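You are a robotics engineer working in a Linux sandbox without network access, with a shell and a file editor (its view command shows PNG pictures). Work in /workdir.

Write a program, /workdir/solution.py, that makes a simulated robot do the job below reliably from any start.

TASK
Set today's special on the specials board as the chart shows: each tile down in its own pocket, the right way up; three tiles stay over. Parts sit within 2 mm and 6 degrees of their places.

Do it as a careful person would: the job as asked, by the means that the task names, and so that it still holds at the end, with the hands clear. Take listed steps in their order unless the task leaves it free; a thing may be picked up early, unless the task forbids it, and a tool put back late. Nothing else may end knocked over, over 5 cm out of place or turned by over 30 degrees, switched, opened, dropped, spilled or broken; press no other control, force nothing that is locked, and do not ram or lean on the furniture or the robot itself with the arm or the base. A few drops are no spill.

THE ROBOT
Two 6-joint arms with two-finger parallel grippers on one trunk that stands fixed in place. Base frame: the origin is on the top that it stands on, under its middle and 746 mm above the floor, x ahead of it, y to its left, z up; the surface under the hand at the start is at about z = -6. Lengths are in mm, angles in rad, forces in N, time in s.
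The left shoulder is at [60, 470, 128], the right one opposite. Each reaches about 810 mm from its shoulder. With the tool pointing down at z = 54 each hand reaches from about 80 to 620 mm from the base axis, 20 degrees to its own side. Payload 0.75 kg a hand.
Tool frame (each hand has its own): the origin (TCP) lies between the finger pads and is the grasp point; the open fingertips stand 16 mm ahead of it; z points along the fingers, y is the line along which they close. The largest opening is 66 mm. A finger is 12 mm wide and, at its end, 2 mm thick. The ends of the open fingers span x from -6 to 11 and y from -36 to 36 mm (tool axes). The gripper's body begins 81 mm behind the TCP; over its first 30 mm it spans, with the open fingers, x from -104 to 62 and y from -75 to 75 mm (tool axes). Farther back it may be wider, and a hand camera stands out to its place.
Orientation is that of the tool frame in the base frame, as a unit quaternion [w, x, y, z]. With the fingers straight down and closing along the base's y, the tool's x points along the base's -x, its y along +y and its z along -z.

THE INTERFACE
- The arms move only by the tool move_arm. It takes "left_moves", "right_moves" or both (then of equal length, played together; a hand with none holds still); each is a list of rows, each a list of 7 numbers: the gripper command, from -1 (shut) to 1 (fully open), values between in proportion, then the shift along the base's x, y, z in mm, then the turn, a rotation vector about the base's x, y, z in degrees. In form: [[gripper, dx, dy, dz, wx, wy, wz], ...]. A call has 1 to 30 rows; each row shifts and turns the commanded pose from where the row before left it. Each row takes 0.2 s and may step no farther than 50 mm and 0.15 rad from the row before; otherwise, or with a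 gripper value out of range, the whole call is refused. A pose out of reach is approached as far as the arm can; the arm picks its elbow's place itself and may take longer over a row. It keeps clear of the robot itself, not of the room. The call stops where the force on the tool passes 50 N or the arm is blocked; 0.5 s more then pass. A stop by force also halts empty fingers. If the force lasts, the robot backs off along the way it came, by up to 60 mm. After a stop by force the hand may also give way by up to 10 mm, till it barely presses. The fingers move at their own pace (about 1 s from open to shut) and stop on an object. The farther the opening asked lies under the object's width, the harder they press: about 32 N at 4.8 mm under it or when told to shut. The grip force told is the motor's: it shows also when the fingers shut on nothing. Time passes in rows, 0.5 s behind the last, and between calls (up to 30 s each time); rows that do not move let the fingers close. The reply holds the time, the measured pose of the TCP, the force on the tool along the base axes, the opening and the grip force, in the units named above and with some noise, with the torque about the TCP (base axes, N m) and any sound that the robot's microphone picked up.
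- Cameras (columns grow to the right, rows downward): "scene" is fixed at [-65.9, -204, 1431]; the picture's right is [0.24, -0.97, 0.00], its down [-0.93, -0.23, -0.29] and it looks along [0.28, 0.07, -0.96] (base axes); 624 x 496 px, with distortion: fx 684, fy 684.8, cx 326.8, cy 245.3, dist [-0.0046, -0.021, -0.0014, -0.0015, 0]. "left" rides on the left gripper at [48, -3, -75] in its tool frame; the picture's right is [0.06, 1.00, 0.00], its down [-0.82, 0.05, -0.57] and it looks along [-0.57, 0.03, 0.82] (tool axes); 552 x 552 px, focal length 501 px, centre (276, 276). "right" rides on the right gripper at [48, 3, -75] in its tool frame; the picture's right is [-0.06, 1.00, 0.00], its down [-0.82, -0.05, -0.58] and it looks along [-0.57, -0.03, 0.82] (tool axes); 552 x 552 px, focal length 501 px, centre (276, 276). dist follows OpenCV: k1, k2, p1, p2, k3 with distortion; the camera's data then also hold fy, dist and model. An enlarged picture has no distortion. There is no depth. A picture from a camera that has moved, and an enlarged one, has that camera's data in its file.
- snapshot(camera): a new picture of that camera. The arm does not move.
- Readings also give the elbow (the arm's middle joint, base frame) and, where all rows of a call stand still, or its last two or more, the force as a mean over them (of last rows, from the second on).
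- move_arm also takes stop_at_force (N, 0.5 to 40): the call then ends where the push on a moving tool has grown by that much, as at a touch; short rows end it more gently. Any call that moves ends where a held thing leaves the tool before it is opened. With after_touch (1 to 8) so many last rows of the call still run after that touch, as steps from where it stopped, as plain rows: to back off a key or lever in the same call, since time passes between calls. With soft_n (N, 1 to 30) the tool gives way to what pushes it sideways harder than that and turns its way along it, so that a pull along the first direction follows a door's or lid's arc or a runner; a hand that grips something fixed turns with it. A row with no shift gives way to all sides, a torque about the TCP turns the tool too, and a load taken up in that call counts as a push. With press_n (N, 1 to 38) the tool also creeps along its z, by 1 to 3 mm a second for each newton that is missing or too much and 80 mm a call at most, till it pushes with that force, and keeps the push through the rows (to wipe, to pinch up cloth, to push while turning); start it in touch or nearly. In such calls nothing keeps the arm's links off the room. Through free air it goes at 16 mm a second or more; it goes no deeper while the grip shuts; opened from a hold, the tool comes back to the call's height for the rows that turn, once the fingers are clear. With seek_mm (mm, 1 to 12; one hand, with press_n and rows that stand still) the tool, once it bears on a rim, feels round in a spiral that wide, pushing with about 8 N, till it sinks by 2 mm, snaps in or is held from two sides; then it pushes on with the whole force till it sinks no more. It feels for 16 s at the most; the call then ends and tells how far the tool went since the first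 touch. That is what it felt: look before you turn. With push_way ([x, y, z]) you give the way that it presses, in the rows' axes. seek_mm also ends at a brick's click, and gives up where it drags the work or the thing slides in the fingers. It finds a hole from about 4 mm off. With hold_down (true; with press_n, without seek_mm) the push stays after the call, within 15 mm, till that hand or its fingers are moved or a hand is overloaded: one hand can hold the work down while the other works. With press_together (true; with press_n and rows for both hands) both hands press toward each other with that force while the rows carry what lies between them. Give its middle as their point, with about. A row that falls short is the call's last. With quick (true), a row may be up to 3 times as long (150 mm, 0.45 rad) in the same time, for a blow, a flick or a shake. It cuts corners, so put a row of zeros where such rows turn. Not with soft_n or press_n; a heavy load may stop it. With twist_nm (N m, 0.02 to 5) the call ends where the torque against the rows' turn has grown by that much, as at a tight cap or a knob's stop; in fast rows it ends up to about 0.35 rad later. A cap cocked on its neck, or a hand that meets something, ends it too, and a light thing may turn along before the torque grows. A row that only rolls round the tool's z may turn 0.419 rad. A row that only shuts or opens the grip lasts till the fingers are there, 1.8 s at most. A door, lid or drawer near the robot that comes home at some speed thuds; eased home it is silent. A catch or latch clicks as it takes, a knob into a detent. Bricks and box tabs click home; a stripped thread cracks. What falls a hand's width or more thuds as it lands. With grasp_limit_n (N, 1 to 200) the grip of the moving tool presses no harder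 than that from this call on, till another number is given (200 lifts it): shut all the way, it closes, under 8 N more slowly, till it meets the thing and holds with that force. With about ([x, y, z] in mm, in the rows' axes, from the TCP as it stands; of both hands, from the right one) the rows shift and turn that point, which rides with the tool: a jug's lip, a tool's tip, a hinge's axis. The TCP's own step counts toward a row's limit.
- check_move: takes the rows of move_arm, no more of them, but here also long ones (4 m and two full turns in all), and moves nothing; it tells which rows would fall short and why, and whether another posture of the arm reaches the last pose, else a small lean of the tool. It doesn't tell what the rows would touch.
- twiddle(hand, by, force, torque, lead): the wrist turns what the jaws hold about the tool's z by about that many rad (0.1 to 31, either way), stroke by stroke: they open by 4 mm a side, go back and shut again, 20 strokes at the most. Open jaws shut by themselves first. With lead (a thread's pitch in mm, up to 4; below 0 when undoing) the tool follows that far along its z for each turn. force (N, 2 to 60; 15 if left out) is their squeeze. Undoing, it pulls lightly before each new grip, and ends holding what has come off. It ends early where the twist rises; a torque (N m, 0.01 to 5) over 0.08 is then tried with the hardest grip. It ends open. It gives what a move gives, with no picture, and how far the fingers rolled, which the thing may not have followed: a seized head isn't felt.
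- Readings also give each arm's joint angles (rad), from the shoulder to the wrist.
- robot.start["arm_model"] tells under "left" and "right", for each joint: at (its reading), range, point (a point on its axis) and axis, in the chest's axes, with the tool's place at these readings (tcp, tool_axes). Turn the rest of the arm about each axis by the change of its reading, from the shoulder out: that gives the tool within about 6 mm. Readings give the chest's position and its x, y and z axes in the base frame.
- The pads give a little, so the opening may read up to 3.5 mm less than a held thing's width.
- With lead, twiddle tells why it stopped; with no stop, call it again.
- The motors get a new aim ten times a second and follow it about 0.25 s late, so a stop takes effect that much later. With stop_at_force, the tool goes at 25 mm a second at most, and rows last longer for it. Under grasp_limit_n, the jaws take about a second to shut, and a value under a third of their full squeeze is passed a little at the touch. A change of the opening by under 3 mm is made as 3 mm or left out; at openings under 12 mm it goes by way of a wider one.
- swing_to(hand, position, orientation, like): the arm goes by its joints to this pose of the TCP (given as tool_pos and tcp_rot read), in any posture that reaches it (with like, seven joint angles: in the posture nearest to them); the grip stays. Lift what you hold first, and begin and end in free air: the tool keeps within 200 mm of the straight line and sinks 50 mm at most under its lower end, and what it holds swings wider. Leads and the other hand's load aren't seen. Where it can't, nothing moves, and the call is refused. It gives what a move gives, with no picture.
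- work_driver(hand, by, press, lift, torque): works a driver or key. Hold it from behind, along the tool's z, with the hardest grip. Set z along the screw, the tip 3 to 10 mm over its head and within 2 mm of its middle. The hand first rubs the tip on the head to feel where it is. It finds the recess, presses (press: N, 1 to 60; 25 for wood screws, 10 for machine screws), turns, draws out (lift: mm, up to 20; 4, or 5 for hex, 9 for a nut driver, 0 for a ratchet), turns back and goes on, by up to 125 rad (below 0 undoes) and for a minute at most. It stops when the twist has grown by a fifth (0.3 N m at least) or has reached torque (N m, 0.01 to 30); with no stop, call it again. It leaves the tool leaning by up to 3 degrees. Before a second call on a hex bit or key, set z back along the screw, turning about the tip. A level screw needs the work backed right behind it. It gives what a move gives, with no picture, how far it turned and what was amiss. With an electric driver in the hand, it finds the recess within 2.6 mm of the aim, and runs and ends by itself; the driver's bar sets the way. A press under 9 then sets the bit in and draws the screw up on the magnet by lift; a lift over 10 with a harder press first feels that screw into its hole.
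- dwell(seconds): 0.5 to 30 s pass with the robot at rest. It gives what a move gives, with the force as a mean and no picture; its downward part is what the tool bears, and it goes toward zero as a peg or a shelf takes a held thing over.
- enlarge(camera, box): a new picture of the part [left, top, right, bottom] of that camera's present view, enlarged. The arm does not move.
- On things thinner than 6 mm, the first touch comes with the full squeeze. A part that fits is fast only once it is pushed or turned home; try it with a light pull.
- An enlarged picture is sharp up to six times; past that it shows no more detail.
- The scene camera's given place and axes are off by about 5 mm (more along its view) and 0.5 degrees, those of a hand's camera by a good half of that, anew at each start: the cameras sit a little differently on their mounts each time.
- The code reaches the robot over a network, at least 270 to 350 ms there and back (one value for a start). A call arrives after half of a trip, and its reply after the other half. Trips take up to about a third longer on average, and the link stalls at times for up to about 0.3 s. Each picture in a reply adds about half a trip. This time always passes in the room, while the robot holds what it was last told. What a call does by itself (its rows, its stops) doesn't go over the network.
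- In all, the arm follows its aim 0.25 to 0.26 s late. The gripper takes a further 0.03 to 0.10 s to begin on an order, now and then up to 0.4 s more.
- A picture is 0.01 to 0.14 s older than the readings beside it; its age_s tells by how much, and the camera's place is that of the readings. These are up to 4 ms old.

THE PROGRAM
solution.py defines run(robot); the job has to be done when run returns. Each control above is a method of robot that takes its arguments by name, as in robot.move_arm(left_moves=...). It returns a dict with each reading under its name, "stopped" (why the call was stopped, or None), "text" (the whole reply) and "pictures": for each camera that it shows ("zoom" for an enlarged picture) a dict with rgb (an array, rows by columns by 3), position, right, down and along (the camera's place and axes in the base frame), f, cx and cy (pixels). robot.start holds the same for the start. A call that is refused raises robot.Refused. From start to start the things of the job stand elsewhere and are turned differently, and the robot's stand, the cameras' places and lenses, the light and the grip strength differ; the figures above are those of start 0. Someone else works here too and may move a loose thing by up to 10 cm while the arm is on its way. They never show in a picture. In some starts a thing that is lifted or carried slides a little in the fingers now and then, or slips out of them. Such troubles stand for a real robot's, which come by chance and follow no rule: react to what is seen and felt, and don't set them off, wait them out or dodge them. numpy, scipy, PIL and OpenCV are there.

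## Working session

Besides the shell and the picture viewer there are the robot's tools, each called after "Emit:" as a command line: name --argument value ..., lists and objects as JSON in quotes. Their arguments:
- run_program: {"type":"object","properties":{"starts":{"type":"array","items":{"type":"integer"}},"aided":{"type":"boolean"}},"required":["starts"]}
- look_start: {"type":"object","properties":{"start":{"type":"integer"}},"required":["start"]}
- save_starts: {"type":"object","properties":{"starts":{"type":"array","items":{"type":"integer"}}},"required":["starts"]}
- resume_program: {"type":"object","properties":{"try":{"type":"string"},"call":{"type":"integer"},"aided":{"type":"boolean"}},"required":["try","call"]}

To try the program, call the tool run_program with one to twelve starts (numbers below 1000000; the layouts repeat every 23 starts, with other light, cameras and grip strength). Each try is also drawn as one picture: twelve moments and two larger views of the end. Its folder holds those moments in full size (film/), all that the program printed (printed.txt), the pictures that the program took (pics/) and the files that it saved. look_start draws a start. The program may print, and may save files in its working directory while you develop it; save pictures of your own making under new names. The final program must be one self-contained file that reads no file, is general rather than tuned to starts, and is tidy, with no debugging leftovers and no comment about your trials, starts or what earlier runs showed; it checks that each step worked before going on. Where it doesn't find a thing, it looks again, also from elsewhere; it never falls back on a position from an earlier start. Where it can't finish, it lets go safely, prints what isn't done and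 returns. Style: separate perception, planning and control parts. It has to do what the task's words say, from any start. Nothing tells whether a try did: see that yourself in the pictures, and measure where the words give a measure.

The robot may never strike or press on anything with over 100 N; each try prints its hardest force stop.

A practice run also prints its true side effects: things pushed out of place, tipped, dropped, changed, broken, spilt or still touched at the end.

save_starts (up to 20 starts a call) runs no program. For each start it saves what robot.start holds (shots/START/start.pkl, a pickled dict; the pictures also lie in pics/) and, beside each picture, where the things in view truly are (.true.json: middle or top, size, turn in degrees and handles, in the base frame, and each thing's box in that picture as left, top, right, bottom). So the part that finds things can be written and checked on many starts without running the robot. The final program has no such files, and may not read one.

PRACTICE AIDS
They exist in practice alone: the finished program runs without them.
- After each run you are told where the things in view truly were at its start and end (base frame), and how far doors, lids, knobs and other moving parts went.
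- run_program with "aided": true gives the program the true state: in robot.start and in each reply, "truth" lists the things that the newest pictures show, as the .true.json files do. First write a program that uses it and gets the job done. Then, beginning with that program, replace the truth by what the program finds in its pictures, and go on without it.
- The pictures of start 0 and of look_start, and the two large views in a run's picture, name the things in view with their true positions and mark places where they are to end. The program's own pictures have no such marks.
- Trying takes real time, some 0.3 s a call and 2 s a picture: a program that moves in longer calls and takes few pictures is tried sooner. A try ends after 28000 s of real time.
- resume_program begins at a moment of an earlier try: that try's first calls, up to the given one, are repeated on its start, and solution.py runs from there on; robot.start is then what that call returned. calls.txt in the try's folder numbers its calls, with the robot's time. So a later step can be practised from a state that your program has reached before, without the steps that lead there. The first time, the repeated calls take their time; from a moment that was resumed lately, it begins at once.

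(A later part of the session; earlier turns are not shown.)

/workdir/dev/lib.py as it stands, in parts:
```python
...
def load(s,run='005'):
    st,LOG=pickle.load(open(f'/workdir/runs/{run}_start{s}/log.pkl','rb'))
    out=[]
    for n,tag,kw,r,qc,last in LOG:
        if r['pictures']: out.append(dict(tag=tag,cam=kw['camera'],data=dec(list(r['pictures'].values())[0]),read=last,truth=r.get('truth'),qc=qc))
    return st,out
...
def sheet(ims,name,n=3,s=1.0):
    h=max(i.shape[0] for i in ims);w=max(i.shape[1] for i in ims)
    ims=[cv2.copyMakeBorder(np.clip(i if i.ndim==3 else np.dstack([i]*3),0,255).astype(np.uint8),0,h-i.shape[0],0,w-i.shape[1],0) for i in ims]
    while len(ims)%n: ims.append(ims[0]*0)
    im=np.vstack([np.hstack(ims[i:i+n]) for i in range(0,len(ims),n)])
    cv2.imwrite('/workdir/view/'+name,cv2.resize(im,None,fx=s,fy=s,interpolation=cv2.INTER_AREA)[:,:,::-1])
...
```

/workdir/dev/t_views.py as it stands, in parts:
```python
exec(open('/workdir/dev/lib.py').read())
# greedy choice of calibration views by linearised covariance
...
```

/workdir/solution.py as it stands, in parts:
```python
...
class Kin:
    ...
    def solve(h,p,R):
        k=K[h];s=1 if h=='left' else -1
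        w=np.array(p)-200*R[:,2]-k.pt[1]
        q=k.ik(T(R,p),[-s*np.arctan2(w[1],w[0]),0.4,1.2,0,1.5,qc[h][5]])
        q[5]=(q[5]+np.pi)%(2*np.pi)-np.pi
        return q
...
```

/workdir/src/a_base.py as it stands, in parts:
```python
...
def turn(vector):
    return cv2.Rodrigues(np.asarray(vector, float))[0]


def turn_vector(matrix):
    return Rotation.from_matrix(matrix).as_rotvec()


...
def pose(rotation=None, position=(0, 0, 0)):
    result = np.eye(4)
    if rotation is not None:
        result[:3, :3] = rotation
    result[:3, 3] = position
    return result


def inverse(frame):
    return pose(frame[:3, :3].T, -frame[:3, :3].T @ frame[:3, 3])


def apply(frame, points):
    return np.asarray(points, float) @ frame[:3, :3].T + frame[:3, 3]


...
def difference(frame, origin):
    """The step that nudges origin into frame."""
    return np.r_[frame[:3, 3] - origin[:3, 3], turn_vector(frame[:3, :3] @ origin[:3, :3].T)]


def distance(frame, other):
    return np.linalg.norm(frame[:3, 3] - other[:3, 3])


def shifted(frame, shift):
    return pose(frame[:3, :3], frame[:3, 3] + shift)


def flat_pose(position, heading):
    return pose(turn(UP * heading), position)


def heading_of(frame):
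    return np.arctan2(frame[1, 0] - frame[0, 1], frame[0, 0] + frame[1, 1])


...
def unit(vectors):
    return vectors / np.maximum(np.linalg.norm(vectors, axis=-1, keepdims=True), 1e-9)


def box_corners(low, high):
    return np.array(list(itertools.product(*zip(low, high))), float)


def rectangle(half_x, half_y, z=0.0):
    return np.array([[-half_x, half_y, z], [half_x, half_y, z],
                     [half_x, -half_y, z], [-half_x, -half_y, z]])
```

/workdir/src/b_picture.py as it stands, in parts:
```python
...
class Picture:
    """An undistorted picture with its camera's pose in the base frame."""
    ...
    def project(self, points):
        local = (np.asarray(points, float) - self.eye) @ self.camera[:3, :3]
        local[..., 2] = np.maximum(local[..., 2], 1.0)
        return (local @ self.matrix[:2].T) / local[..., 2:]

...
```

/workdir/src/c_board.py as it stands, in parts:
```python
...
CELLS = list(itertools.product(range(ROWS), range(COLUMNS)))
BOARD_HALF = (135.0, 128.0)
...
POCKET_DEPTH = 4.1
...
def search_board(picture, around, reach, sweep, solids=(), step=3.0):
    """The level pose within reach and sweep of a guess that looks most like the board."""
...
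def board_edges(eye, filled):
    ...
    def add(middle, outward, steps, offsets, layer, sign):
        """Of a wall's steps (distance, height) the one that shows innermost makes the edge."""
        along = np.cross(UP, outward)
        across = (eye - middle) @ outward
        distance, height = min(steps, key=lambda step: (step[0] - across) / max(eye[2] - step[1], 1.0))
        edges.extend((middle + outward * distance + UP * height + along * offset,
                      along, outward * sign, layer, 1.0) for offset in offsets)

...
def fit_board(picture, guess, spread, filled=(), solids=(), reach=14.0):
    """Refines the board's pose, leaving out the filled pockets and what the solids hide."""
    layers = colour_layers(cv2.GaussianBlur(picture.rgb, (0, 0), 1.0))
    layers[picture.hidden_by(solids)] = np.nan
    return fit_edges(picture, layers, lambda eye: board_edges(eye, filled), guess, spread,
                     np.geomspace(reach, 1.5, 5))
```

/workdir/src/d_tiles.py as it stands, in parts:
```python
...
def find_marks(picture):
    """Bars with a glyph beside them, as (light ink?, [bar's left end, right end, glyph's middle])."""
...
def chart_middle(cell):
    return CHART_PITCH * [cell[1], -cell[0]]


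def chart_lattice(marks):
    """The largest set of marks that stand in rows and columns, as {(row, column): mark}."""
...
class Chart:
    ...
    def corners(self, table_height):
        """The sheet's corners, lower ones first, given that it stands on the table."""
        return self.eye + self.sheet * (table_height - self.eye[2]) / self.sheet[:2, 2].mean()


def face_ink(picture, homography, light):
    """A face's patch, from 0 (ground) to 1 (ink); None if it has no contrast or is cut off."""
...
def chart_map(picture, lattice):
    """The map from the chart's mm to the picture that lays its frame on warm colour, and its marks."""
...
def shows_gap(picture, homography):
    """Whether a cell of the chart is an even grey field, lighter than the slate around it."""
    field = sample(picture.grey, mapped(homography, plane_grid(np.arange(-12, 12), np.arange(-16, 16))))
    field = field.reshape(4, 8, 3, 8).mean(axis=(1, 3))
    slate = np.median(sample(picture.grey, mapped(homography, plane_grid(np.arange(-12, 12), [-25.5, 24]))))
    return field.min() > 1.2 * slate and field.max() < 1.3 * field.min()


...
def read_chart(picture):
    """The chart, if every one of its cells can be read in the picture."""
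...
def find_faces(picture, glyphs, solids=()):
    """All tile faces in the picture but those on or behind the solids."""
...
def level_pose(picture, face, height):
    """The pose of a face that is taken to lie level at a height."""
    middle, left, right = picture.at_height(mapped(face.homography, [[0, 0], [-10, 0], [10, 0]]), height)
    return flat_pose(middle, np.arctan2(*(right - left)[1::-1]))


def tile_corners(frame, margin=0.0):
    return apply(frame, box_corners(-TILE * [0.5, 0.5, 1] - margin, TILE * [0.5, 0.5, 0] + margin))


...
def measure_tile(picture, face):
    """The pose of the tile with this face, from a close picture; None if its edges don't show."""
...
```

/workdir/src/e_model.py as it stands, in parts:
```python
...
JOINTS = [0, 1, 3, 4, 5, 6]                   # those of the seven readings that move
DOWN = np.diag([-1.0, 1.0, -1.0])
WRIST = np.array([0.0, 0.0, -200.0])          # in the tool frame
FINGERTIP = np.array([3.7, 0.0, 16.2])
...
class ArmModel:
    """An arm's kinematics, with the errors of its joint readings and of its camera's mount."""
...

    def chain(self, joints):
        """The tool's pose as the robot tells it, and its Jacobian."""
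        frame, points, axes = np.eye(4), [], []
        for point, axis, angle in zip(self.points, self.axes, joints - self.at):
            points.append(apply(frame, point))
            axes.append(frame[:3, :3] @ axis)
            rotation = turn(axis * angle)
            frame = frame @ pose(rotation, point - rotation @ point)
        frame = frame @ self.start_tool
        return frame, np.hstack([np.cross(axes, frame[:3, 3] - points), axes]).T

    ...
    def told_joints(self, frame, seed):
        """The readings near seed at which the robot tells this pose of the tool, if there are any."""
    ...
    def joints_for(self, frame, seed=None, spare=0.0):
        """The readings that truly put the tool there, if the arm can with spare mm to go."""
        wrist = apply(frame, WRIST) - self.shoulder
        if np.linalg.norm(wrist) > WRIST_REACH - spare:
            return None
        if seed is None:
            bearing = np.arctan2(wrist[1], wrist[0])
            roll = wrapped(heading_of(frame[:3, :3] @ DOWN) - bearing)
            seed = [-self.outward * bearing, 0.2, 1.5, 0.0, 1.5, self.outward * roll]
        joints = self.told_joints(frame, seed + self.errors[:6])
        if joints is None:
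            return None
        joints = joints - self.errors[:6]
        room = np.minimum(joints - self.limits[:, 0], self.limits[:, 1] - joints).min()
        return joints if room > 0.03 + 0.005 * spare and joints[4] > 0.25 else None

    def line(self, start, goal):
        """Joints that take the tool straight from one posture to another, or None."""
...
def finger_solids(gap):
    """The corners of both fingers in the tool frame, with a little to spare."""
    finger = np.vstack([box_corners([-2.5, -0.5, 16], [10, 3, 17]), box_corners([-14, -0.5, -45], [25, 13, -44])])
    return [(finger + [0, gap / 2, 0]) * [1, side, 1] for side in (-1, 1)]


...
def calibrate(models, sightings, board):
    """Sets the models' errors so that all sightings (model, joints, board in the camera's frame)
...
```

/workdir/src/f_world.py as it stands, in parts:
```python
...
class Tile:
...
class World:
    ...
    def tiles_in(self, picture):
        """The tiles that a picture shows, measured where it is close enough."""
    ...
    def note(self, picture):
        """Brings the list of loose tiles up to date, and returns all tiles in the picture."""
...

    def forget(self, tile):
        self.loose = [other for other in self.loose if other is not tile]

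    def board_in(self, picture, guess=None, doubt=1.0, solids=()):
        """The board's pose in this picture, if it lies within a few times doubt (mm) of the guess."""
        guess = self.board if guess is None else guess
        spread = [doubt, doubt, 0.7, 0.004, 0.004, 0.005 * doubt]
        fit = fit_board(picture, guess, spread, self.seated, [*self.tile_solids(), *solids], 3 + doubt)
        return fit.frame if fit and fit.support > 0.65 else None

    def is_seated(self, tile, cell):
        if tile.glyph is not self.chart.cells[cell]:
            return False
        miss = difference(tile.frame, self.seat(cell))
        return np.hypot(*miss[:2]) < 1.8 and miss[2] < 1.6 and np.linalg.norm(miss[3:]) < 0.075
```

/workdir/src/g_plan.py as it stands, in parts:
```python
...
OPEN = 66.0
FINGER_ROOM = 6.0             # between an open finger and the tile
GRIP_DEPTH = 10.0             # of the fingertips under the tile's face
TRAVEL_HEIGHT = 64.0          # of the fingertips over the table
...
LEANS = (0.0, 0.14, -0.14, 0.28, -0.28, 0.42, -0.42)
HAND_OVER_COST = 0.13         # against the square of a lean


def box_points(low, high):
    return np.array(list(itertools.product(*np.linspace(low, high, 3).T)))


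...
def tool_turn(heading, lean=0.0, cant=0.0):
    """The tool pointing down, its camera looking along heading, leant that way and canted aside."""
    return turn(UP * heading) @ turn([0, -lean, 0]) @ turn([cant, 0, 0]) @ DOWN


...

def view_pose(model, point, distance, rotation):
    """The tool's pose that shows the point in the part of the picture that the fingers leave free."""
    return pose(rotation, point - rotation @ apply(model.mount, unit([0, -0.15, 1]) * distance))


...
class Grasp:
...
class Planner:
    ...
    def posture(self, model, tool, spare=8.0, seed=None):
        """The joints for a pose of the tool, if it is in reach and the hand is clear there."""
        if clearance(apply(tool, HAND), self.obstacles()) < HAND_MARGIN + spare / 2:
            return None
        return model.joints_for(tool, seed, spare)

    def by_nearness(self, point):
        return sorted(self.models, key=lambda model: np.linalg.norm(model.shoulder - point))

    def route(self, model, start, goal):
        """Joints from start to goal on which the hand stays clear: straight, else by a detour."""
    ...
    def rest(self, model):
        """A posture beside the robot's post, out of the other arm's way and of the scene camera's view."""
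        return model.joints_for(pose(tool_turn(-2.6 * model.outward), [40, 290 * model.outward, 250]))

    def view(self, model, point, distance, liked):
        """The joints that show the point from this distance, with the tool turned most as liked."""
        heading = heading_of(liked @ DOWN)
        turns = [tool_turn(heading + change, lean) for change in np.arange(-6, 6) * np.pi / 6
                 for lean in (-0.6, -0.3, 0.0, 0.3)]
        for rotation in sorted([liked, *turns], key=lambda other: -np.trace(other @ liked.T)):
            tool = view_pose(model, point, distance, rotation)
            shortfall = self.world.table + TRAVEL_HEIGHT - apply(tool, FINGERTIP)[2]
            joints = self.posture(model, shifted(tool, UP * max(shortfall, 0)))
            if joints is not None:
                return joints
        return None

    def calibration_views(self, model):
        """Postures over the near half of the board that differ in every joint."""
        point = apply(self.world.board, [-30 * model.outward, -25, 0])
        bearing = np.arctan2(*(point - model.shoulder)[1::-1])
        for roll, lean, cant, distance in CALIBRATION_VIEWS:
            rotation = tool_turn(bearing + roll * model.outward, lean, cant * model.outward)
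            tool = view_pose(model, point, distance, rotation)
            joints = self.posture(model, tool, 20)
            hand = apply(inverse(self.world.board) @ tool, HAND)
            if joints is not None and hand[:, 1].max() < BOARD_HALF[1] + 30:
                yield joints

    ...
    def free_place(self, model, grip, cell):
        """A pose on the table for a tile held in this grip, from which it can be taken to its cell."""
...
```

```bash
cd /workdir && cat > dev/ed.py <<'EOF'
def sub(f,a,b,n=1):
    f='/workdir/src/'+f
    t=open(f).read();assert a in t,(f,a);open(f,'w').write(t.replace(a,b,n))
def between(f,a,b,new):
    """replace from the start of a up to (not including) b"""
    f='/workdir/src/'+f
    t=open(f).read();i=t.index(a);j=t.index(b,i+1) if b else len(t);open(f,'w').write(t[:i]+new+t[j:])
EOF
python - <<'EOF'
exec(open('/workdir/dev/ed.py').read())
sub('g_plan.py','HAND_OVER_COST = 0.13         # against the square of a lean\n','''HAND_OVER_COST = 0.13         # against the square of a lean
CALIBRATION_VIEWS = (         # roll, lean, cant, length of the view
    (-2.4, -0.45, -0.3, 220), (-1.8, 0.35, 0.3, 230), (-1.3, -0.45, 0.3, 220),
    (-0.45, 0.35, -0.3, 230), (0.0, 0.3, 0.0, 330), (0.45, 0.35, 0.3, 230),
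    (1.3, -0.45, -0.3, 220), (1.8, 0.35, -0.3, 230), (2.4, -0.45, 0.3, 220))
''')
sub('g_plan.py','def view_pose(model, point, distance, rotation)','def view_pose(model, point, length, rotation)')
sub('g_plan.py','unit([0, -0.15, 1]) * distance','unit([0, -0.15, 1]) * length')
sub('g_plan.py','point, distance, liked','point, length, liked')
sub('g_plan.py','from this distance','from this far')
sub('g_plan.py','point, distance, rotation','point, length, rotation',5)
sub('g_plan.py','cant, distance in','cant, length in')
sub('c_board.py','steps (distance, height)','steps (outset, height)')
sub('c_board.py','distance, height = min','outset, height = min')
sub('c_board.py','outward * distance','outward * outset')
EOF
cat > src/h_arm.py <<'EOF'

# ======================================================================================
# Control: one arm
# ======================================================================================

FRICTION = np.array([4.5, 12.5, 6.5, 0.0, 0.0, 3.0]) / 1000     # how far a command leads a moving joint
LEAST_STEP = np.array([0.6, 1.0, 1.0, 2.0, 2.0, 4.0]) / 1000
SAG = np.array([0.0, 0.065, 0.0, 0.0, 0.0, 0.0]) / 1000         # for each mm that the wrist reaches out
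ROW_SHIFT, ROW_TURN, ROWS_IN_A_CALL = 48.0, 0.145, 30


class Mishap(Exception):
    """A step didn't work out."""


class Arm:
    """Each move starts from the readings, so what the soft joints leave undone doesn't add up."""

    def __init__(self, robot, side):
        self.robot, self.side = robot, side
        self.model = ArmModel(robot.start, side)
        self.lead = np.zeros(len(JOINTS))
        self.opening = OPEN
        self.read(robot.start)

    @property
    def tool(self):
        return self.model.tool(self.joints)

    @property
    def holding(self):
        return self.gap > self.opening + 4

    def read(self, reply):
        angles = np.array(reply[f"{self.side}_joint angles"])[JOINTS]
        told, jacobian = self.model.chain(angles)
        finer = np.linalg.lstsq(jacobian[:3], reply[f"{self.side}_tool_pos"] - told[:3, 3], rcond=None)[0]
        self.joints = angles + finer
        self.gap = reply[f"{self.side}_finger_gap"]

    def picture(self):
        picture = Picture(self.robot.snapshot(camera=self.side)["pictures"][self.side])
        joints = self.model.told_joints(picture.camera @ inverse(self.model.told_mount), self.joints)
        self.joints = self.joints if joints is None else joints
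        picture.camera = self.tool @ self.model.mount
        picture.fingers = [apply(self.tool, finger) for finger in finger_solids(self.gap)]
        return picture

    def play(self, steps):
        rows = [[2 * self.opening / OPEN - 1, *step[:3].tolist(), *np.degrees(step[3:]).tolist()] for step in steps]
        for first in range(0, len(rows), ROWS_IN_A_CALL):
            try:
                reply = self.robot.move_arm(**{f"{self.side}_moves": rows[first:first + ROWS_IN_A_CALL]})
            except self.robot.Refused as refusal:
                raise Mishap(f"a move was refused: {refusal}") from None
            self.read(reply)
            if reply["stopped"]:
                raise Mishap(reply["stopped"])

    def command_for(self, joints):
        wrist = apply(self.model.tool(joints), WRIST) - self.model.shoulder
        return self.model.chain(joints + self.lead - SAG * np.hypot(*wrist[:2]))[0]

    def follow(self, path):
        commands = [self.command_for(self.joints)]
        for before, joints in itertools.pairwise([self.joints, *path]):
            self.lead = np.where(abs(joints - before) > LEAST_STEP, np.sign(joints - before) * FRICTION, self.lead)
            commands.append(self.command_for(joints))
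        steps = []
        for before, command in itertools.pairwise(commands):
            step = difference(command, before)
            parts = int(max(np.linalg.norm(step[:3]) / ROW_SHIFT, np.linalg.norm(step[3:]) / ROW_TURN)) + 1
            steps += [step / parts] * parts
        self.play(steps)

    def move(self, goal):
        """A short, straight move."""
        joints = self.model.joints_for(goal, self.joints)
        path = None if joints is None else self.model.line(self.joints, joints)
        if not path:
            raise Mishap("a pose is out of reach")
        self.follow(path)

    def creep(self, step):
        """A step of a few mm; the wrist, which moves in jerks, only joins in where it has to turn."""
        jacobian = self.model.chain(self.joints + self.model.errors[:6])[1]
        count = 6 if np.linalg.norm(step[3:]) > 0.009 else 3
        change = np.linalg.solve(jacobian[:count, :count], step[:count])
        self.follow([self.joints + np.pad(change, (0, 6 - count)) / max(1.0, abs(change).max() / 0.1)])

    def settle(self, goal, tolerance):
        """Brings the tool to a pose in free air, sideways to within the tolerance if it will."""
        if distance(goal, self.tool) > 6:
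            self.move(goal)
        for _ in range(8):
            miss = difference(goal, self.tool)
            if np.hypot(*miss[:2]) < tolerance and abs(miss[2]) < 1 + tolerance and np.linalg.norm(miss[3:]) < 0.016:
                break
            self.creep(0.7 * miss)
        if distance(goal, self.tool) > 3 + tolerance:
            raise Mishap("the hand is held off its goal")

    def lower(self, goal, stride):
        """Goes down to a pose in strides, or till it bears on something; returns the height left."""
        stalls = 0
        while stalls < 2 and self.tool[2, 3] > goal[2, 3] + 0.8:
            height = self.tool[2, 3]
            step = difference(goal, self.tool)
            step *= min(1.0, stride / -step[2])
            self.creep(step)
            stalls = stalls + 1 if height - self.tool[2, 3] < -0.3 * step[2] else 0
        return self.tool[2, 3] - goal[2, 3]

    def set_opening(self, opening):
        self.opening = float(opening)
        self.play([np.zeros(6)] * 3)

EOF
cat > src/i_job.py <<'EOF'

# ======================================================================================
# Control: the job
# ======================================================================================

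WORK_MIDDLE = flat_pose([380, 0, 12], -np.pi / 2)       # the board is sought around here, facing the robot
SCENE_PATCHES = list(itertools.product((245, 535), (435, 145, -145, -435)))
HAND_PATCHES = list(itertools.product((190, 380, 570), range(-495, 496, 165)))
CLOSE_VIEW, WIDE_VIEW = 170.0, 320.0
MOST_FAILURES = 14


class Job:
    def __init__(self, robot):
        self.robot = robot
        self.arms = {arm.model: arm for arm in (Arm(robot, "left"), Arm(robot, "right"))}
        self.world = World(WORK_MIDDLE)
        self.planner = Planner(list(self.arms), self.world)
        self.scene_correction = pose()
        self.arm = None       # the arm at work; the other one rests
        self.held = None      # the tile in its hand, with its pose in the tool frame

    # ---- moving about

    def rise(self):
        shortfall = self.world.table + TRAVEL_HEIGHT - apply(self.arm.tool, FINGERTIP)[2]
        if shortfall > 6:
            self.arm.move(shifted(self.arm.tool, UP * shortfall))

    def travel(self, joints):
        self.rise()
        path = None if joints is None else self.planner.route(self.arm.model, self.arm.joints, joints)
        if not path:
            raise Mishap("the hand has no clear way")
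        self.arm.follow(path)

    def use(self, model):
        """Puts this arm to work, or none, after taking the one at work to its rest."""
        if self.arm and self.arm.model is not model:
            self.travel(self.planner.rest(self.arm.model))
        self.arm = self.arms.get(model)

    # ---- looking

    def zoom(self, points):
        """The scene camera's enlarged picture of these points, if it has them in view."""
        self.use(None)
        scene = Picture(self.robot.start["pictures"]["scene"])
        pixels = np.clip(scene.project(apply(inverse(self.scene_correction), points)), 0, scene.grey.shape[::-1])
        if np.ptp(pixels, axis=0).min() < 30:
            return None
        box = [int(edge) for edge in (*pixels.min(axis=0), *pixels.max(axis=0))]
        picture = Picture(self.robot.enlarge(camera="scene", box=box)["pictures"]["zoom"])
        picture.camera = self.scene_correction @ picture.camera
        return picture

    def look(self, point, length, models=None, liked=None, roll=0.0):
        """A hand's picture of the point, by the first of these arms that can take one."""
        for model in models or self.planner.by_nearness(point):
            rotation = tool_turn(model.bearing(point) + roll, -0.3) if liked is None else liked
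            joints = self.planner.view(model, point, length, rotation)
            if joints is not None:
                self.use(model)
                self.travel(joints)
                return self.arm.picture()
        return None

    def board_pictures(self):
        self.use(None)
        yield Picture(self.robot.snapshot(camera="scene")["pictures"]["scene"])
        for model in self.arms:
            yield self.look(WORK_MIDDLE[:3, 3], 420, [model], tool_turn(0.0, -0.15))

    def find_board(self):
        """Finds the board, and calibrates both arms and the scene camera on it."""
        for overview in filter(None, self.board_pictures()):
            self.world.board = search_board(overview, WORK_MIDDLE, 200, 0.6)
            sightings = [sighting for model in self.arms for sighting in self.sight_board(model)]
            self.world.board, agreeing = calibrate(list(self.arms), sightings, self.world.board)
            if all(sum(sighting[0] is model for sighting in agreeing) >= 4 for model in self.arms):
                break
            self.world.board = calibrate(list(self.arms), [], WORK_MIDDLE)[0]
        else:
            raise Mishap("the board wasn't found")
        picture = self.zoom(apply(self.world.board, rectangle(170, 170)))
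        fit = picture and fit_board(picture, search_board(picture, self.world.board, 70, 0.1), [30] * 3 + [1e-3, 1e-3, 0.1])
        if fit and fit.support > 0.5:
            self.scene_correction = self.world.board @ inverse(fit.frame)

    def sight_board(self, model):
        self.use(model)
        for joints in self.planner.calibration_views(model):
            self.travel(joints)
            picture = self.arm.picture()
            fit = fit_board(picture, search_board(picture, self.world.board, 70, 0.16), [30] * 3 + [0.1] * 3)
            if fit and fit.support > 0.75:
                yield model, self.arm.joints, inverse(picture.camera) @ fit.frame

    def find_board_again(self):
        for roll in (0.0, 1.6, -1.6):
            picture = self.look(self.world.board[:3, 3], WIDE_VIEW, [self.arm.model], roll=roll)
            solids = [tile_corners(self.arm.tool @ self.held.frame, 4)] if self.held else []
            guess = picture and search_board(picture, self.world.board, 130, 0.6, solids)
            fit = picture and fit_board(picture, guess, [10, 10, 0.1, 1e-4, 1e-4, 0.1], self.world.seated,
                                        solids + [tile_corners(self.world.seat(cell, guess), 3) for cell in self.world.seated], 8)
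            if fit and fit.support > 0.65:
                self.world.board = fit.frame
                return
        raise Mishap("the board is no longer to be seen")

    def chart_pictures(self):
        board = self.world.board
        for half in (190, 280, 420):
            yield self.zoom(apply(board, box_corners([-half, BOARD_HALF[1], -20], [half, 190 + half, half + 20])))
        for model, aside in itertools.product(self.arms, (0, -120, 120)):
            yield self.look(apply(board, [aside, 200, 70]), 480, [model], tool_turn(heading_of(board) + np.pi / 2, 0.3))

    def find_chart(self):
        self.world.chart = next(filter(None, map(read_chart, filter(None, self.chart_pictures()))), None)
        if self.world.chart is None:
            raise Mishap("the chart couldn't be read")

    def survey(self):
        for x, y in SCENE_PATCHES:
            picture = self.zoom(rectangle(170, 170) + [x, y, self.world.table + TILE[2]])
            if picture:
                self.world.note(picture)

    def search(self, places, enough):
        """Looks at these places (x, y, roll of the hand) till the test says that it is enough."""
        for x, y, roll in places:
            if enough():
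                return
            picture = self.look(np.array([x, y, self.world.table + TILE[2]]), WIDE_VIEW, roll=roll)
            if picture:
                self.world.note(picture)

    # ---- taking a tile

    def sight_tile(self, picture, tile):
        """The tile as measured anew in this picture."""
        self.world.forget(tile)
        seen = self.world.note(picture) if picture else []
        matches = [other for other in seen if other.glyph is tile.glyph and other.exact and other in self.world.loose]
        nearest = min(matches, key=lambda other: distance(other.frame, tile.frame), default=None)
        return nearest if nearest and distance(nearest.frame, tile.frame) < 45 else None

    def plan_grasp(self, tile, cell):
        grasp = self.planner.grasp(tile, cell, liked=self.arm and self.arm.model)
        if grasp is None:
            self.world.forget(tile)
            raise Mishap("a tile is out of reach")
        return grasp

    def approach(self, tile, cell):
        """Brings the open fingers over the tile, looking at it on the way."""
        grasp = self.plan_grasp(tile, cell)
        for liked in (grasp.tool[:3, :3], None):
            seen = self.sight_tile(self.look(tile.frame[:3, 3], CLOSE_VIEW, [grasp.model], liked), tile)
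            if seen:
                break
        for _ in range(3):
            if seen is None:
                break
            tile, grasp = seen, self.plan_grasp(seen, cell)
            over = shifted(grasp.tool, tile.frame[:3, 2] * (GRIP_DEPTH + 10))
            self.use(grasp.model)
            self.arm.opening = grasp.width + 2 * FINGER_ROOM
            self.travel(self.planner.posture(grasp.model, shifted(over, UP * 20), 0))
            self.arm.settle(over, 2.0)
            seen = self.sight_tile(self.arm.picture(), tile)
            if seen and abs(tile_corners(seen.frame) - tile_corners(tile.frame)).max() < 5:
                return seen, Grasp(grasp.model, seen.frame @ inverse(tile.frame) @ grasp.tool, grasp.width)
        raise Mishap("a tile isn't where it was")

    def take(self, tile, cell):
        tile, grasp = self.approach(tile, cell)
        self.arm.settle(shifted(grasp.tool, tile.frame[:3, 2] * (GRIP_DEPTH + 1)), 1.2)
        if self.arm.lower(grasp.tool, 7.0) > 4.5:
            raise Mishap("the fingers don't get down beside a tile")
        self.arm.set_opening(grasp.width - 12)
        self.world.forget(tile)
        if abs(self.arm.gap + 1.5 - grasp.width) > 3:
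            raise Mishap("the fingers didn't close on a tile's edges")
        self.held = Tile(tile.glyph, inverse(self.arm.tool) @ tile.frame, False)
        self.rise()

    # ---- putting it down

    def sight_held(self):
        """Measures how the tile sits in the hand; returns the picture."""
        if not self.arm.holding:
            raise Mishap("a tile has slipped out of the fingers")
        picture = self.arm.picture()
        expected = self.arm.tool @ self.held.frame
        for face in find_faces(picture, [self.held.glyph]):
            if distance(level_pose(picture, face, expected[2, 3]), expected) < 22:
                fit = measure_tile(picture, face)
                if fit and np.linalg.norm(fit.frame[:3, 3] - apply(self.arm.tool, FINGERTIP)) < 26:
                    self.held.frame = inverse(self.arm.tool) @ fit.frame
                    return picture
        raise Mishap("the tile doesn't show in the hand")

    def sight_seat(self, cell):
        """The tile's seat by the same picture that shows the tile in the hand; None if it has moved."""
        picture = self.sight_held()
        board = self.world.board_in(picture, solids=[tile_corners(self.arm.tool @ self.held.frame, 1)])
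        return None if board is None else self.world.seat(cell, board)

    def tool_for(self, place, height=0.0):
        return shifted(place, UP * height) @ inverse(self.held.frame)

    def carry_over(self, place):
        height = self.world.table + TRAVEL_HEIGHT + GRIP_DEPTH - place[2, 3]
        self.travel(self.planner.posture(self.arm.model, self.tool_for(place, height), 0))

    def can_seat(self, cell):
        return (abs(self.held.frame[1, 1]) > 0.7
                and self.planner.posture(self.arm.model, self.tool_for(self.world.seat(cell)), 10) is not None)

    def insert(self, cell):
        """Lowers the held tile into its pocket, till a picture shows that it is down."""
        seat = None
        for _ in range(6):
            if seat is None:
                self.carry_over(self.world.seat(cell))
                seat = self.sight_seat(cell)
                if seat is None:
                    self.find_board_again()
                    continue
                self.arm.settle(self.tool_for(seat, TILE[2] + 5), 1.8)
            self.arm.settle(self.tool_for(seat, POCKET_DEPTH + 3), 1.5)
            seat = self.sight_seat(cell)
            if seat is None:
                continue
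            self.arm.settle(self.tool_for(seat, POCKET_DEPTH + 2), 0.6)
            self.arm.lower(self.tool_for(seat, -0.8), 3.5)
            seat = self.sight_seat(cell)
            if seat is not None and abs(tile_corners(self.arm.tool @ self.held.frame) - tile_corners(seat)).max() < 2:
                return
            self.arm.move(shifted(self.arm.tool, UP * (POCKET_DEPTH + 2)))
        raise Mishap("a tile doesn't go into its pocket")

    def set_aside(self, cell):
        """Puts the held tile on the table, where it can be taken anew or by the other arm."""
        place = self.planner.free_place(self.arm.model, inverse(self.held.frame), cell)
        if place is None:
            raise Mishap("there is no room to put a tile down")
        self.carry_over(place)
        self.arm.settle(self.tool_for(place, 20), 3.0)
        self.arm.lower(self.tool_for(place, -1.0), 4.0)
        self.let_go()

    def let_go(self):
        if self.held and self.arm.holding:
            self.world.loose.append(Tile(self.held.glyph, self.arm.tool @ self.held.frame, False))
        self.held = None
        self.arm.set_opening(min(max(self.arm.gap, TILE[1]) + 2 * FINGER_ROOM, OPEN))

    def check_seat(self, cell):
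        """Looks closely whether the cell's tile lies down in its pocket, from a second side if need be."""
        self.world.seated.discard(cell)
        models = [self.arm.model, *self.arms] if self.arm else None
        for liked in (self.arm and self.arm.tool[:3, :3], tool_turn(heading_of(self.world.board) + np.pi / 2, -0.15)):
            picture = self.look(self.world.seat(cell)[:3, 3], CLOSE_VIEW - 20, models, liked)
            seen = self.world.note(picture) if picture else []
            board = self.world.board_in(picture, doubt=3.0) if picture else None
            if board is None:
                self.find_board_again()
                continue
            self.world.board = flat_pose([*board[:2, 3], self.world.board[2, 3]], heading_of(board))
            for tile in seen:
                if tile.exact and self.world.is_seated(tile, cell, board):
                    self.world.forget(tile)
                    self.world.seated.add(cell)
                    return True
        return False

    # ---- the whole job

    def move_tile(self, tile, cell):
        self.take(tile, cell)
        if not self.can_seat(cell):
            self.sight_held()
            self.set_aside(cell)
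            return
        self.insert(cell)
        self.let_go()
        if not self.check_seat(cell):
            raise Mishap("a tile doesn't lie in its pocket")

    def recover(self, cell, count):
        """Empties the hand, then looks around it till as many tiles as before are known."""
        if self.arm is None:
            return
        if self.held and self.arm.holding:
            self.set_aside(cell)
        else:
            self.let_go()
        x, y = self.arm.tool[:2, 3]
        self.search([(x + dx, y + dy, roll) for dx, dy, roll in AROUND], lambda: self.world.count(cell) >= count)

    def next_move(self, failures):
        def best():
            return self.planner.next_move(failures, self.arm and self.arm.model)

        if not best():
            self.survey()
            self.search([(x, y, roll) for roll in (0.0, 2.0) for x, y in HAND_PATCHES], best)
        return best()

    def inspect(self):
        """Checks the finished board from above, and from close by where that leaves a doubt."""
        picture = self.zoom(apply(self.world.board, rectangle(150, 150)))
        seen = self.world.tiles_in(picture) if picture else []
        for cell in sorted(self.world.seated):
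            if not any(tile.glyph is self.world.chart.cells[cell]
                       and abs(tile_corners(tile.frame) - tile_corners(self.world.seat(cell))).max() < 3 for tile in seen):
                self.check_seat(cell)

    def work(self):
        for model in self.arms:
            self.use(model)
        self.find_board()
        self.find_chart()
        failures = Counter()
        for _ in range(4 * len(CELLS)):
            move = self.next_move(failures)
            if move is None:
                raise Mishap("not all tiles were found")
            count = self.world.count(move[1])
            try:
                self.move_tile(*move)
            except Mishap:
                failures[move[1]] += 1
                self.recover(move[1], count)
                if failures.total() > MOST_FAILURES:
                    raise
            if not self.world.open_cells:
                self.inspect()
            if not self.world.open_cells:
                return
        raise Mishap("the moves lead nowhere")

    def withdraw(self):
        if self.held and self.arm.holding:
            self.arm.lower(shifted(self.arm.tool, UP * (self.world.table - self.arm.tool[2, 3])), 4.0)
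            self.let_go()
        self.use(None)


def run(robot):
    job = Job(robot)
    for step in (job.work, job.withdraw):
        try:
            step()
        except Mishap as mishap:
            print(f"Stopped: {mishap}.")
    if job.world.chart is None:
        print("Not done: no tile is set.")
    elif job.world.open_cells:
        print("Not done:", ", ".join(f"row {row + 1} pocket {column + 1}" for row, column in job.world.open_cells))
    else:
        print("The board is set as the chart shows.")
EOF
python - <<'EOF'
exec(open('/workdir/dev/ed.py').read())
sub('i_job.py','CLOSE_VIEW, WIDE','AROUND = ((0, 0, 0.0), (0, 0, 1.6), (70, 0, -1.6), (0, 70, 0.0), (-70, 0, 1.6), (0, -70, 2.8))\nCLOSE_VIEW, WIDE')
sub('e_model.py','''    def chain(self''','''    def bearing(self, point):
        return np.arctan2(point[1] - self.shoulder[1], point[0] - self.shoulder[0])

    def chain(self''')
sub('e_model.py','''        wrist = apply(frame, WRIST) - self.shoulder
        if np.linalg.norm(wrist) >''','''        wrist = apply(frame, WRIST)
        if np.linalg.norm(wrist - self.shoulder) >''')
sub('e_model.py','np.arctan2(wrist[1], wrist[0])','self.bearing(wrist)')
sub('g_plan.py','''        bearing = np.arctan2(*(point - model.shoulder)[1::-1])
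''','')
sub('g_plan.py','tool_turn(bearing + roll','tool_turn(model.bearing(point) + roll')
sub('f_world.py','def is_seated(self, tile, cell):','def is_seated(self, tile, cell, board):')
sub('f_world.py','difference(tile.frame, self.seat(cell))','difference(tile.frame, self.seat(cell, board))')
sub('f_world.py','''    def forget(''','''    def count(self, cell):
        """How many tiles with this cell's glyph are known, loose or seated."""
        glyphs = [tile.glyph for tile in self.loose] + [self.chart.cells[other] for other in self.seated]
        return glyphs.count(self.chart.cells[cell])

    def forget(''')
EOF
cat > dev/trace.py <<'EOF'

# ---------------- development tracing (not part of the final program)
import pickle as _pk, time as _tm, traceback as _tb, functools as _ft
np.set_printoptions(suppress=True,precision=2,linewidth=200)
_F=open('trace.txt','w');_LOG=[];_S=dict(n=0,t=0,depth=0,job=None)
def _p(*a): print(f"{_S['n']:4d} {_S['t']:6.1f} "+' '*_S['depth'],*a,file=_F,flush=True)
def _d(a,b): d=difference(a,b);return np.r_[d[:3],np.degrees(d[3:])].round(1)
_TXT=['REUBEN','ON RYE',' $850 ']
def _g(g):
    ch=_S['job'].world.chart
    return next((_TXT[c[0]][c[1]] for c,x in ch.cells.items() if x is g),'?')
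def _s(x):
    if isinstance(x,Tile): return f"<{_g(x.glyph)}{'!' if x.exact else ''} {_s(x.frame)}>"
    if isinstance(x,np.ndarray) and x.shape==(4,4): return f"{x[:3,3].round(1)} h{np.degrees(heading_of(x if x[2,2]>0 else x[:3,:3]@DOWN)):.1f} t{np.degrees(np.arccos(min(1,abs(x[2,2])))):.1f}"
    if isinstance(x,np.ndarray) and x.shape==(3,3): return 'R'
    if isinstance(x,Grasp): return f"G({x.model.side} {_s(x.tool)} w{x.width})"
    if isinstance(x,Fit): return f"Fit({_s(x.frame)} s{x.support:.2f} n{x.count})"
    if isinstance(x,ArmModel): return x.side
    if isinstance(x,(list,tuple)): return '('+','.join(map(_s,x))+')'
    if isinstance(x,(Picture,Job,Arm,World,Planner,Face,Chart)): return type(x).__name__[0]
    if isinstance(x,float): return f'{x:.1f}'
    return str(x)
def _wrap(o,name,enter=True,args=True,post=None):
    f=o[name] if isinstance(o,dict) else getattr(o,name,None)
    if f is None: return
    @_ft.wraps(f)
    def g(*a,**k):
        if enter: _p(name,*(map(_s,a[1:]) if args else ()))
        _S['depth']+=1;n0=_S['n']
        try: r=f(*a,**k)
        except Mishap as e:
            if not getattr(e,'told',0): e.told=1;_p('MISHAP',e)
            raise
        finally: _S['depth']-=1
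        if post: _p(name,f'[{_S["n"]-n0}]',post(r,*a))
        elif r is not None or not enter: _p(name,'->',_s(r))
        return r
    o.__setitem__(name,g) if isinstance(o,dict) else setattr(o,name,g)
for _n in 'find_board find_chart find_board_again survey move_tile take insert set_aside let_go check_seat recover inspect withdraw look turn_over'.split(): _wrap(Job,_n)
for _n in 'sight_tile plan_grasp'.split(): _wrap(Job,_n,False)
_wrap(Job,'sight_held',False,post=lambda r,j,*a:f"{j.held.frame[:3,3].round(1)} {np.degrees(turn_vector(j.held.frame[:3,:3]@DOWN@turn(UP*np.pi*(j.held.frame[1,1]<0)))).round(1)} gap {j.arm.gap}")
_wrap(Job,'sight_seat',False,post=lambda r,j,c:None if r is None else f"tile-seat {_d(j.arm.tool@j.held.frame,r)} seat-known {_d(r,j.world.seat(c))}")
_wrap(World,'note',False)
_wrap(World,'is_seated',False,post=lambda r,w,t,c,b:f"{r} {_g(t.glyph)} {_d(t.frame,w.seat(c,b)) if distance(t.frame,w.seat(c,b))<20 else ''}")
_wrap(Arm,'settle',False,post=lambda r,a,g,t:_d(a.tool,g))
_wrap(Arm,'lower',False,post=lambda r,a,g,t:_d(a.tool,g))
_wrap(Arm,'set_opening',False,post=lambda r,a,o:f'{o} gap {a.gap}')
_wrap(Planner,'free_place',False)
_wrap(globals(),'fit_board',False)
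_wrap(globals(),'read_chart',False,post=lambda r,p:r and f"{len(r.cells)} {len(r.glyphs)} {r.corners(_S['job'].world.table).round().ravel()}")
_wrap(globals(),'calibrate',False,post=lambda r,m,s,b:f"{_s(r[0])} {len(r[1])}/{len(s)} "+' '.join(str((x.errors*([1e3]*6+[1]*3+[1e3]*3)).round(1)) for x in m))
_pic=Arm.picture
def _picture(self):
    p=_pic(self);_LOG[-1]['cam']=(p.camera,p.fingers,self.tool);return p
Arm.picture=_picture
_init=Job.__init__
def _jinit(self,r): _S['job']=self;_init(self,r)
Job.__init__=_jinit
class _Robot:
    def __init__(s,r): s.r=r;s.start=r.start;s.Refused=r.Refused
    def __getattr__(s,n):
        def f(**k):
            r=getattr(s.r,n)(**k);_S['n']+=1;_S['t']=r.get('clock',_S['t'])
            _LOG.append(dict(n=_S['n'],name=n,kw=k,reply={**r,'pictures':{c:{a:b for a,b in p.items() if a!='rgb'} for c,p in r['pictures'].items()}}))
            if r.get('stopped'): _p('STOPPED',r['stopped'])
            extra=[l for l in r['text'].splitlines() if n=='move_arm' and not l.startswith(('clock','left','right','chest','truth'))]
            if extra: _p('TEXT',extra)
            return r
        return f
_run=run
def run(robot):
    t=_tm.time()
    try: _run(_Robot(robot))
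    except Exception: _p(_tb.format_exc());raise
    finally:
        _p('END real',round(_tm.time()-t),'cpu',round(_tm.process_time()));_pk.dump((robot.start,_LOG),open('log.pkl','wb'))
EOF
cat > dev/build.py <<'EOF'
import glob,sys
t='\n\n\n'.join(open(f).read().strip('\n') for f in sorted(glob.glob('/workdir/src/*.py')))+'\n'
if 'final' not in sys.argv:
    for x in sys.argv[1:]: t+=open(x).read()
    t+=open('/workdir/dev/trace.py').read()
compile(t,'solution.py','exec');open('/workdir/solution.py','w').write(t);print(t.count('\n'),'lines')
EOF
python dev/build.py; python -m pyflakes solution.py
```

```text
1582 lines
python3.13: No module named pyflakes
```

Emit:
run_program --starts '[0]' --aided true

```text
start 0: the program ran to its end; ended at 123 s after 52 calls; force stops 0; side effects: none; picture: runs/009_start0/film.png
truly, at the start (base frame, mm): specials board middle [370.0, -24.0, 4.0], turned -88.0 degrees; letter tile middle [258.0, 358.0, 12.0], turned 150.0 degrees; letter tile middle [449.0, 289.0, 12.0], turned -94.0 degrees; letter tile middle [294.0, -235.0, 12.0], turned -6.0 degrees; letter tile middle [531.0, -346.0, 12.0], turned -26.0 degrees; letter tile middle [322.0, 178.0, 12.0], turned -128.0 degrees; letter tile middle [415.0, 201.0, 12.0], turned 35.0 degrees; letter tile middle [176.0, 251.0, 8.0], turned 30.0 degrees; letter tile middle [300.0, -329.0, 12.0], turned -98.0 degrees; letter tile middle [581.0, -435.0, 7.0], turned 57.0 degrees; letter tile middle [192.0, 144.0, 8.0], turned 66.0 degrees; letter tile middle [392.0, -313.0, 12.0], turned -89.0 degrees; price tile middle [312.0, -501.0, 2.0], turned 32.0 degrees; price tile middle [538.0, -267.0, 12.0], turned -29.0 degrees; price tile middle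 [454.0, 353.0, 12.0], turned -78.0 degrees; price tile middle [354.0, 297.0, 12.0], turned -172.0 degrees
truly, at the end (base frame, mm): specials board middle [370.0, -24.0, 4.0], turned -88.0 degrees; letter tile middle [258.0, 358.0, 12.0], turned 150.0 degrees; letter tile middle [449.0, 289.0, 12.0], turned -94.0 degrees; letter tile middle [294.0, -235.0, 12.0], turned -6.0 degrees; letter tile middle [531.0, -346.0, 12.0], turned -26.0 degrees; letter tile middle [322.0, 178.0, 12.0], turned -128.0 degrees; letter tile middle [415.0, 201.0, 12.0], turned 35.0 degrees; letter tile middle [176.0, 251.0, 8.0], turned 30.0 degrees; letter tile middle [300.0, -329.0, 12.0], turned -98.0 degrees; letter tile middle [581.0, -435.0, 7.0], turned 57.0 degrees; letter tile middle [192.0, 144.0, 8.0], turned 66.0 degrees; letter tile middle [392.0, -313.0, 12.0], turned -89.0 degrees; price tile middle [312.0, -501.0, 2.0], turned 32.0 degrees; price tile middle [538.0, -267.0, 12.0], turned -29.0 degrees; price tile middle [454.0, 353.0, 12.0], turned -78.0 degrees; price tile middle [354.0, 297.0, 12.0], turned -172.0 degrees
Stopped: the chart couldn't be read.
Not done: no tile is set.
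```

```bash
cd /workdir && cut -c1-260 runs/009_start0/trace.txt | tail -n +14; cat > dev/pics.py <<'EOF'
# python dev/pics.py 009_start0 n1 n2 ... [-c cols] [-s scale]
import sys,glob,cv2,numpy as np
a=sys.argv[1:];c=4;s=0.7
if '-c' in a:i=a.index('-c');c=int(a[i+1]);del a[i:i+2]
if '-s' in a:i=a.index('-s');s=float(a[i+1]);del a[i:i+2]
ims=[]
for x in a:
    if 'start' in x: run=x;F={int(f.split('/')[-1].split('_')[0]):f for f in glob.glob(f'/workdir/runs/{run}/pics/*.png')};continue
    lo,hi=(map(int,x.split('-')) if '-' in x else (int(x),)*2)
    for n in range(lo,hi+1):
        if n in F:
            im=cv2.imread(F[n]);k=552/max(im.shape[:2]);im=cv2.resize(im,None,fx=k,fy=k,interpolation=cv2.INTER_AREA);im=cv2.copyMakeBorder(im,0,552-im.shape[0],0,552-im.shape[1],0);cv2.putText(im,str(n),(5,25),0,.9,(0,255,255),2);ims.append(im)
c=min(c,len(ims))
while len(ims)%c:ims.append(ims[0]*0)
cv2.imwrite('/workdir/view/a.png',cv2.resize(np.vstack([np.hstack(ims[i:i+c]) for i in range(0,len(ims),c)]),None,fx=s,fy=s,interpolation=cv2.INTER_AREA))
EOF
python dev/pics.py 009_start0 40-70 -c 5 -s 0.55
```

```text
  31   68.4   fit_board -> Fit([372.9 -21.6  15.4] h-89.6 t0.7 s1.00 n320)
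  33   72.5   fit_board -> Fit([368.5 -17.4  14.3] h-88.8 t0.8 s0.99 n288)
  35   76.0   fit_board -> Fit([375.6 -19.9  13.3] h-89.6 t0.5 s0.93 n221)
  35   76.0   calibrate [0] [368.1 -24.2  15.2] h-88.2 t0.0 15/15 [ -5.5 -12.8  11.8  30.6 -10.7 -43.1   0.1  -2.7  -5.2   2.    1.7   0.9] [  0.2  -2.6  -5.    3.4  19.1 -19.2  -2.9  -4.    1.5  -5.    1.    0.4]
  38   89.1   fit_board -> Fit([367.1 -38.1   8.6] h-88.2 t0.0 s1.00 n547)
  38   89.1  find_chart
  39   89.1   read_chart [0] None
  40   89.1   read_chart [0] None
  41   89.1   read_chart [0] None
  41   89.1   look [568.04 -18.02  85.2 ] 480 (left) R
  43   95.9   look -> P
  43   95.9   read_chart [0] None
  43   95.9   look [564.3  101.93  85.2 ] 480 (left) R
  45   98.8   look -> P
  45   98.8   read_chart [0] None
  45   98.8   look [ 571.77 -137.96   85.2 ] 480 (left) R
  45   98.8   look [568.04 -18.02  85.2 ] 480 (right) R
  48  110.8   look -> P
  48  110.8   read_chart [0] None
  48  110.8   look [564.3  101.93  85.2 ] 480 (right) R
  48  110.8   look [ 571.77 -137.96   85.2 ] 480 (right) R
  50  113.5   look -> P
  50  113.5   read_chart [0] None
  50  113.5   MISHAP the chart couldn't be read
  50  113.5  withdraw
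  52  122.8  END real 99 cpu 5
```

View /workdir/view/a.png

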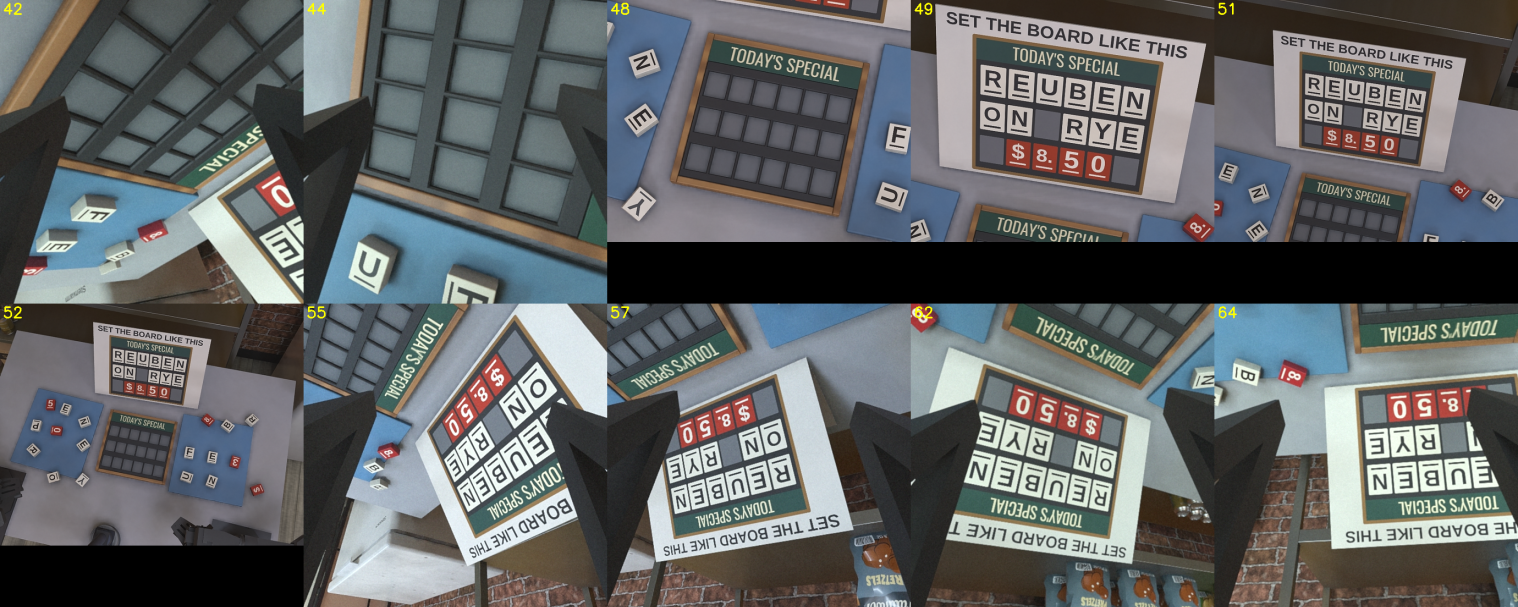

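```bash
cd /workdir && head -12 runs/009_start0/calls.txt; ls runs/009_start0/pics/*.png | head -8; cat >> dev/lib.py <<'EOF'
def loadrun(run):
    """start, {n: Picture}, LOG"""
    st,LOG=pickle.load(open(f'/workdir/runs/{run}/log.pkl','rb'))
    F=sorted((int(f.split('/')[-1].split('_')[0]),f) for f in glob.glob(f'/workdir/runs/{run}/pics/*.png'));F=[f for n,f in F if n>0]
    E=[e for e in LOG if e['reply']['pictures']]
    class D(dict):
        def __getitem__(s,n):
            e,f=dict.__getitem__(s,n);d=dict(list(e['reply']['pictures'].values())[0]);d['rgb']=cv2.imread(f)[:,:,::-1];p=Picture(d)
            if 'cam' in e:p.camera,p.fingers,p.tool=e['cam']
            return p
    if len(E)!=len(F):print('pictures',len(E),'files',len(F))
    return st,D({e['n']:(e,f) for e,f in zip(E,F)}),LOG
EOF
cat > dev/pics.py <<'EOF'
# python dev/pics.py 009_start0 n1 n2-n3 ... [-c cols] [-s scale]   (numbers as in trace.txt)
exec(open('/workdir/dev/lib.py').read())
a=sys.argv[1:];c=4;s=0.7
if '-c' in a:i=a.index('-c');c=int(a[i+1]);del a[i:i+2]
if '-s' in a:i=a.index('-s');s=float(a[i+1]);del a[i:i+2]
ims=[]
for x in a:
    if 'start' in x: P=loadrun(x)[1];continue
    lo,hi=(map(int,x.split('-')) if '-' in x else (int(x),)*2)
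    for n in range(lo,hi+1):
        if n in P:
            im=P[n].rgb.astype(np.uint8);k=552/max(im.shape[:2]);im=cv2.resize(im,None,fx=k,fy=k,interpolation=cv2.INTER_AREA);cv2.putText(im,str(n),(5,25),0,.9,(255,255,0),2);ims.append(im)
sheet(ims,'a.png',min(c,len(ims)),s)
EOF
cat > dev/t1.py <<'EOF'
exec(open('/workdir/dev/lib.py').read())
st,P,LOG=loadrun('009_start0')
p=P[39];marks=find_marks(p);lat=chart_lattice(marks);print(len(marks),len(lat));H,m=chart_map(p,lat);print(sorted(m))
for cell in CELLS:
    x,y=chart_middle(cell);tp=H@np.array([[1,0,x],[0,1,y],[0,0,1]])
    if cell in m:
        light=face_ink(p,tp,True) is not None;ink=face_ink(p,tp,light);print(cell,light,ink is not None and ink[:,[0,-1]].max())
    else:print(cell,shows_gap(p,tp))
print(read_chart(p))
EOF
python dev/t1.py | cut -c1-200 | head -30
```

```text
1 4.6 s move_arm
2 11.5 s move_arm
3 13.2 s move_arm
4 13.5 s snapshot
5 17.7 s move_arm
6 18.1 s snapshot
7 21.2 s move_arm
8 21.6 s snapshot
9 24.6 s move_arm
10 24.9 s snapshot
11 27.9 s move_arm
12 28.3 s snapshot
runs/009_start0/pics/000_left.png
runs/009_start0/pics/000_right.png
runs/009_start0/pics/000_scene.png
runs/009_start0/pics/005_scene.png
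runs/009_start0/pics/007_left.png
runs/009_start0/pics/010_left.png
runs/009_start0/pics/012_left.png
runs/009_start0/pics/015_left.png
59 16
[]Traceback (most recent call last):
  File "/workdir/dev/t1.py", line 5, in <module>
    x,y=chart_middle(cell);tp=H@np.array([[1,0,x],[0,1,y],[0,0,1]])
                              ~^~~~~~~~~~~~~~~~~~~~~~~~~~~~~~~~~~~~
ValueError: matmul: Input operand 0 does not have enough dimensions (has 0, gufunc core with signature (n?,k),(k,m?)->(n?,m?) requires 1)
```

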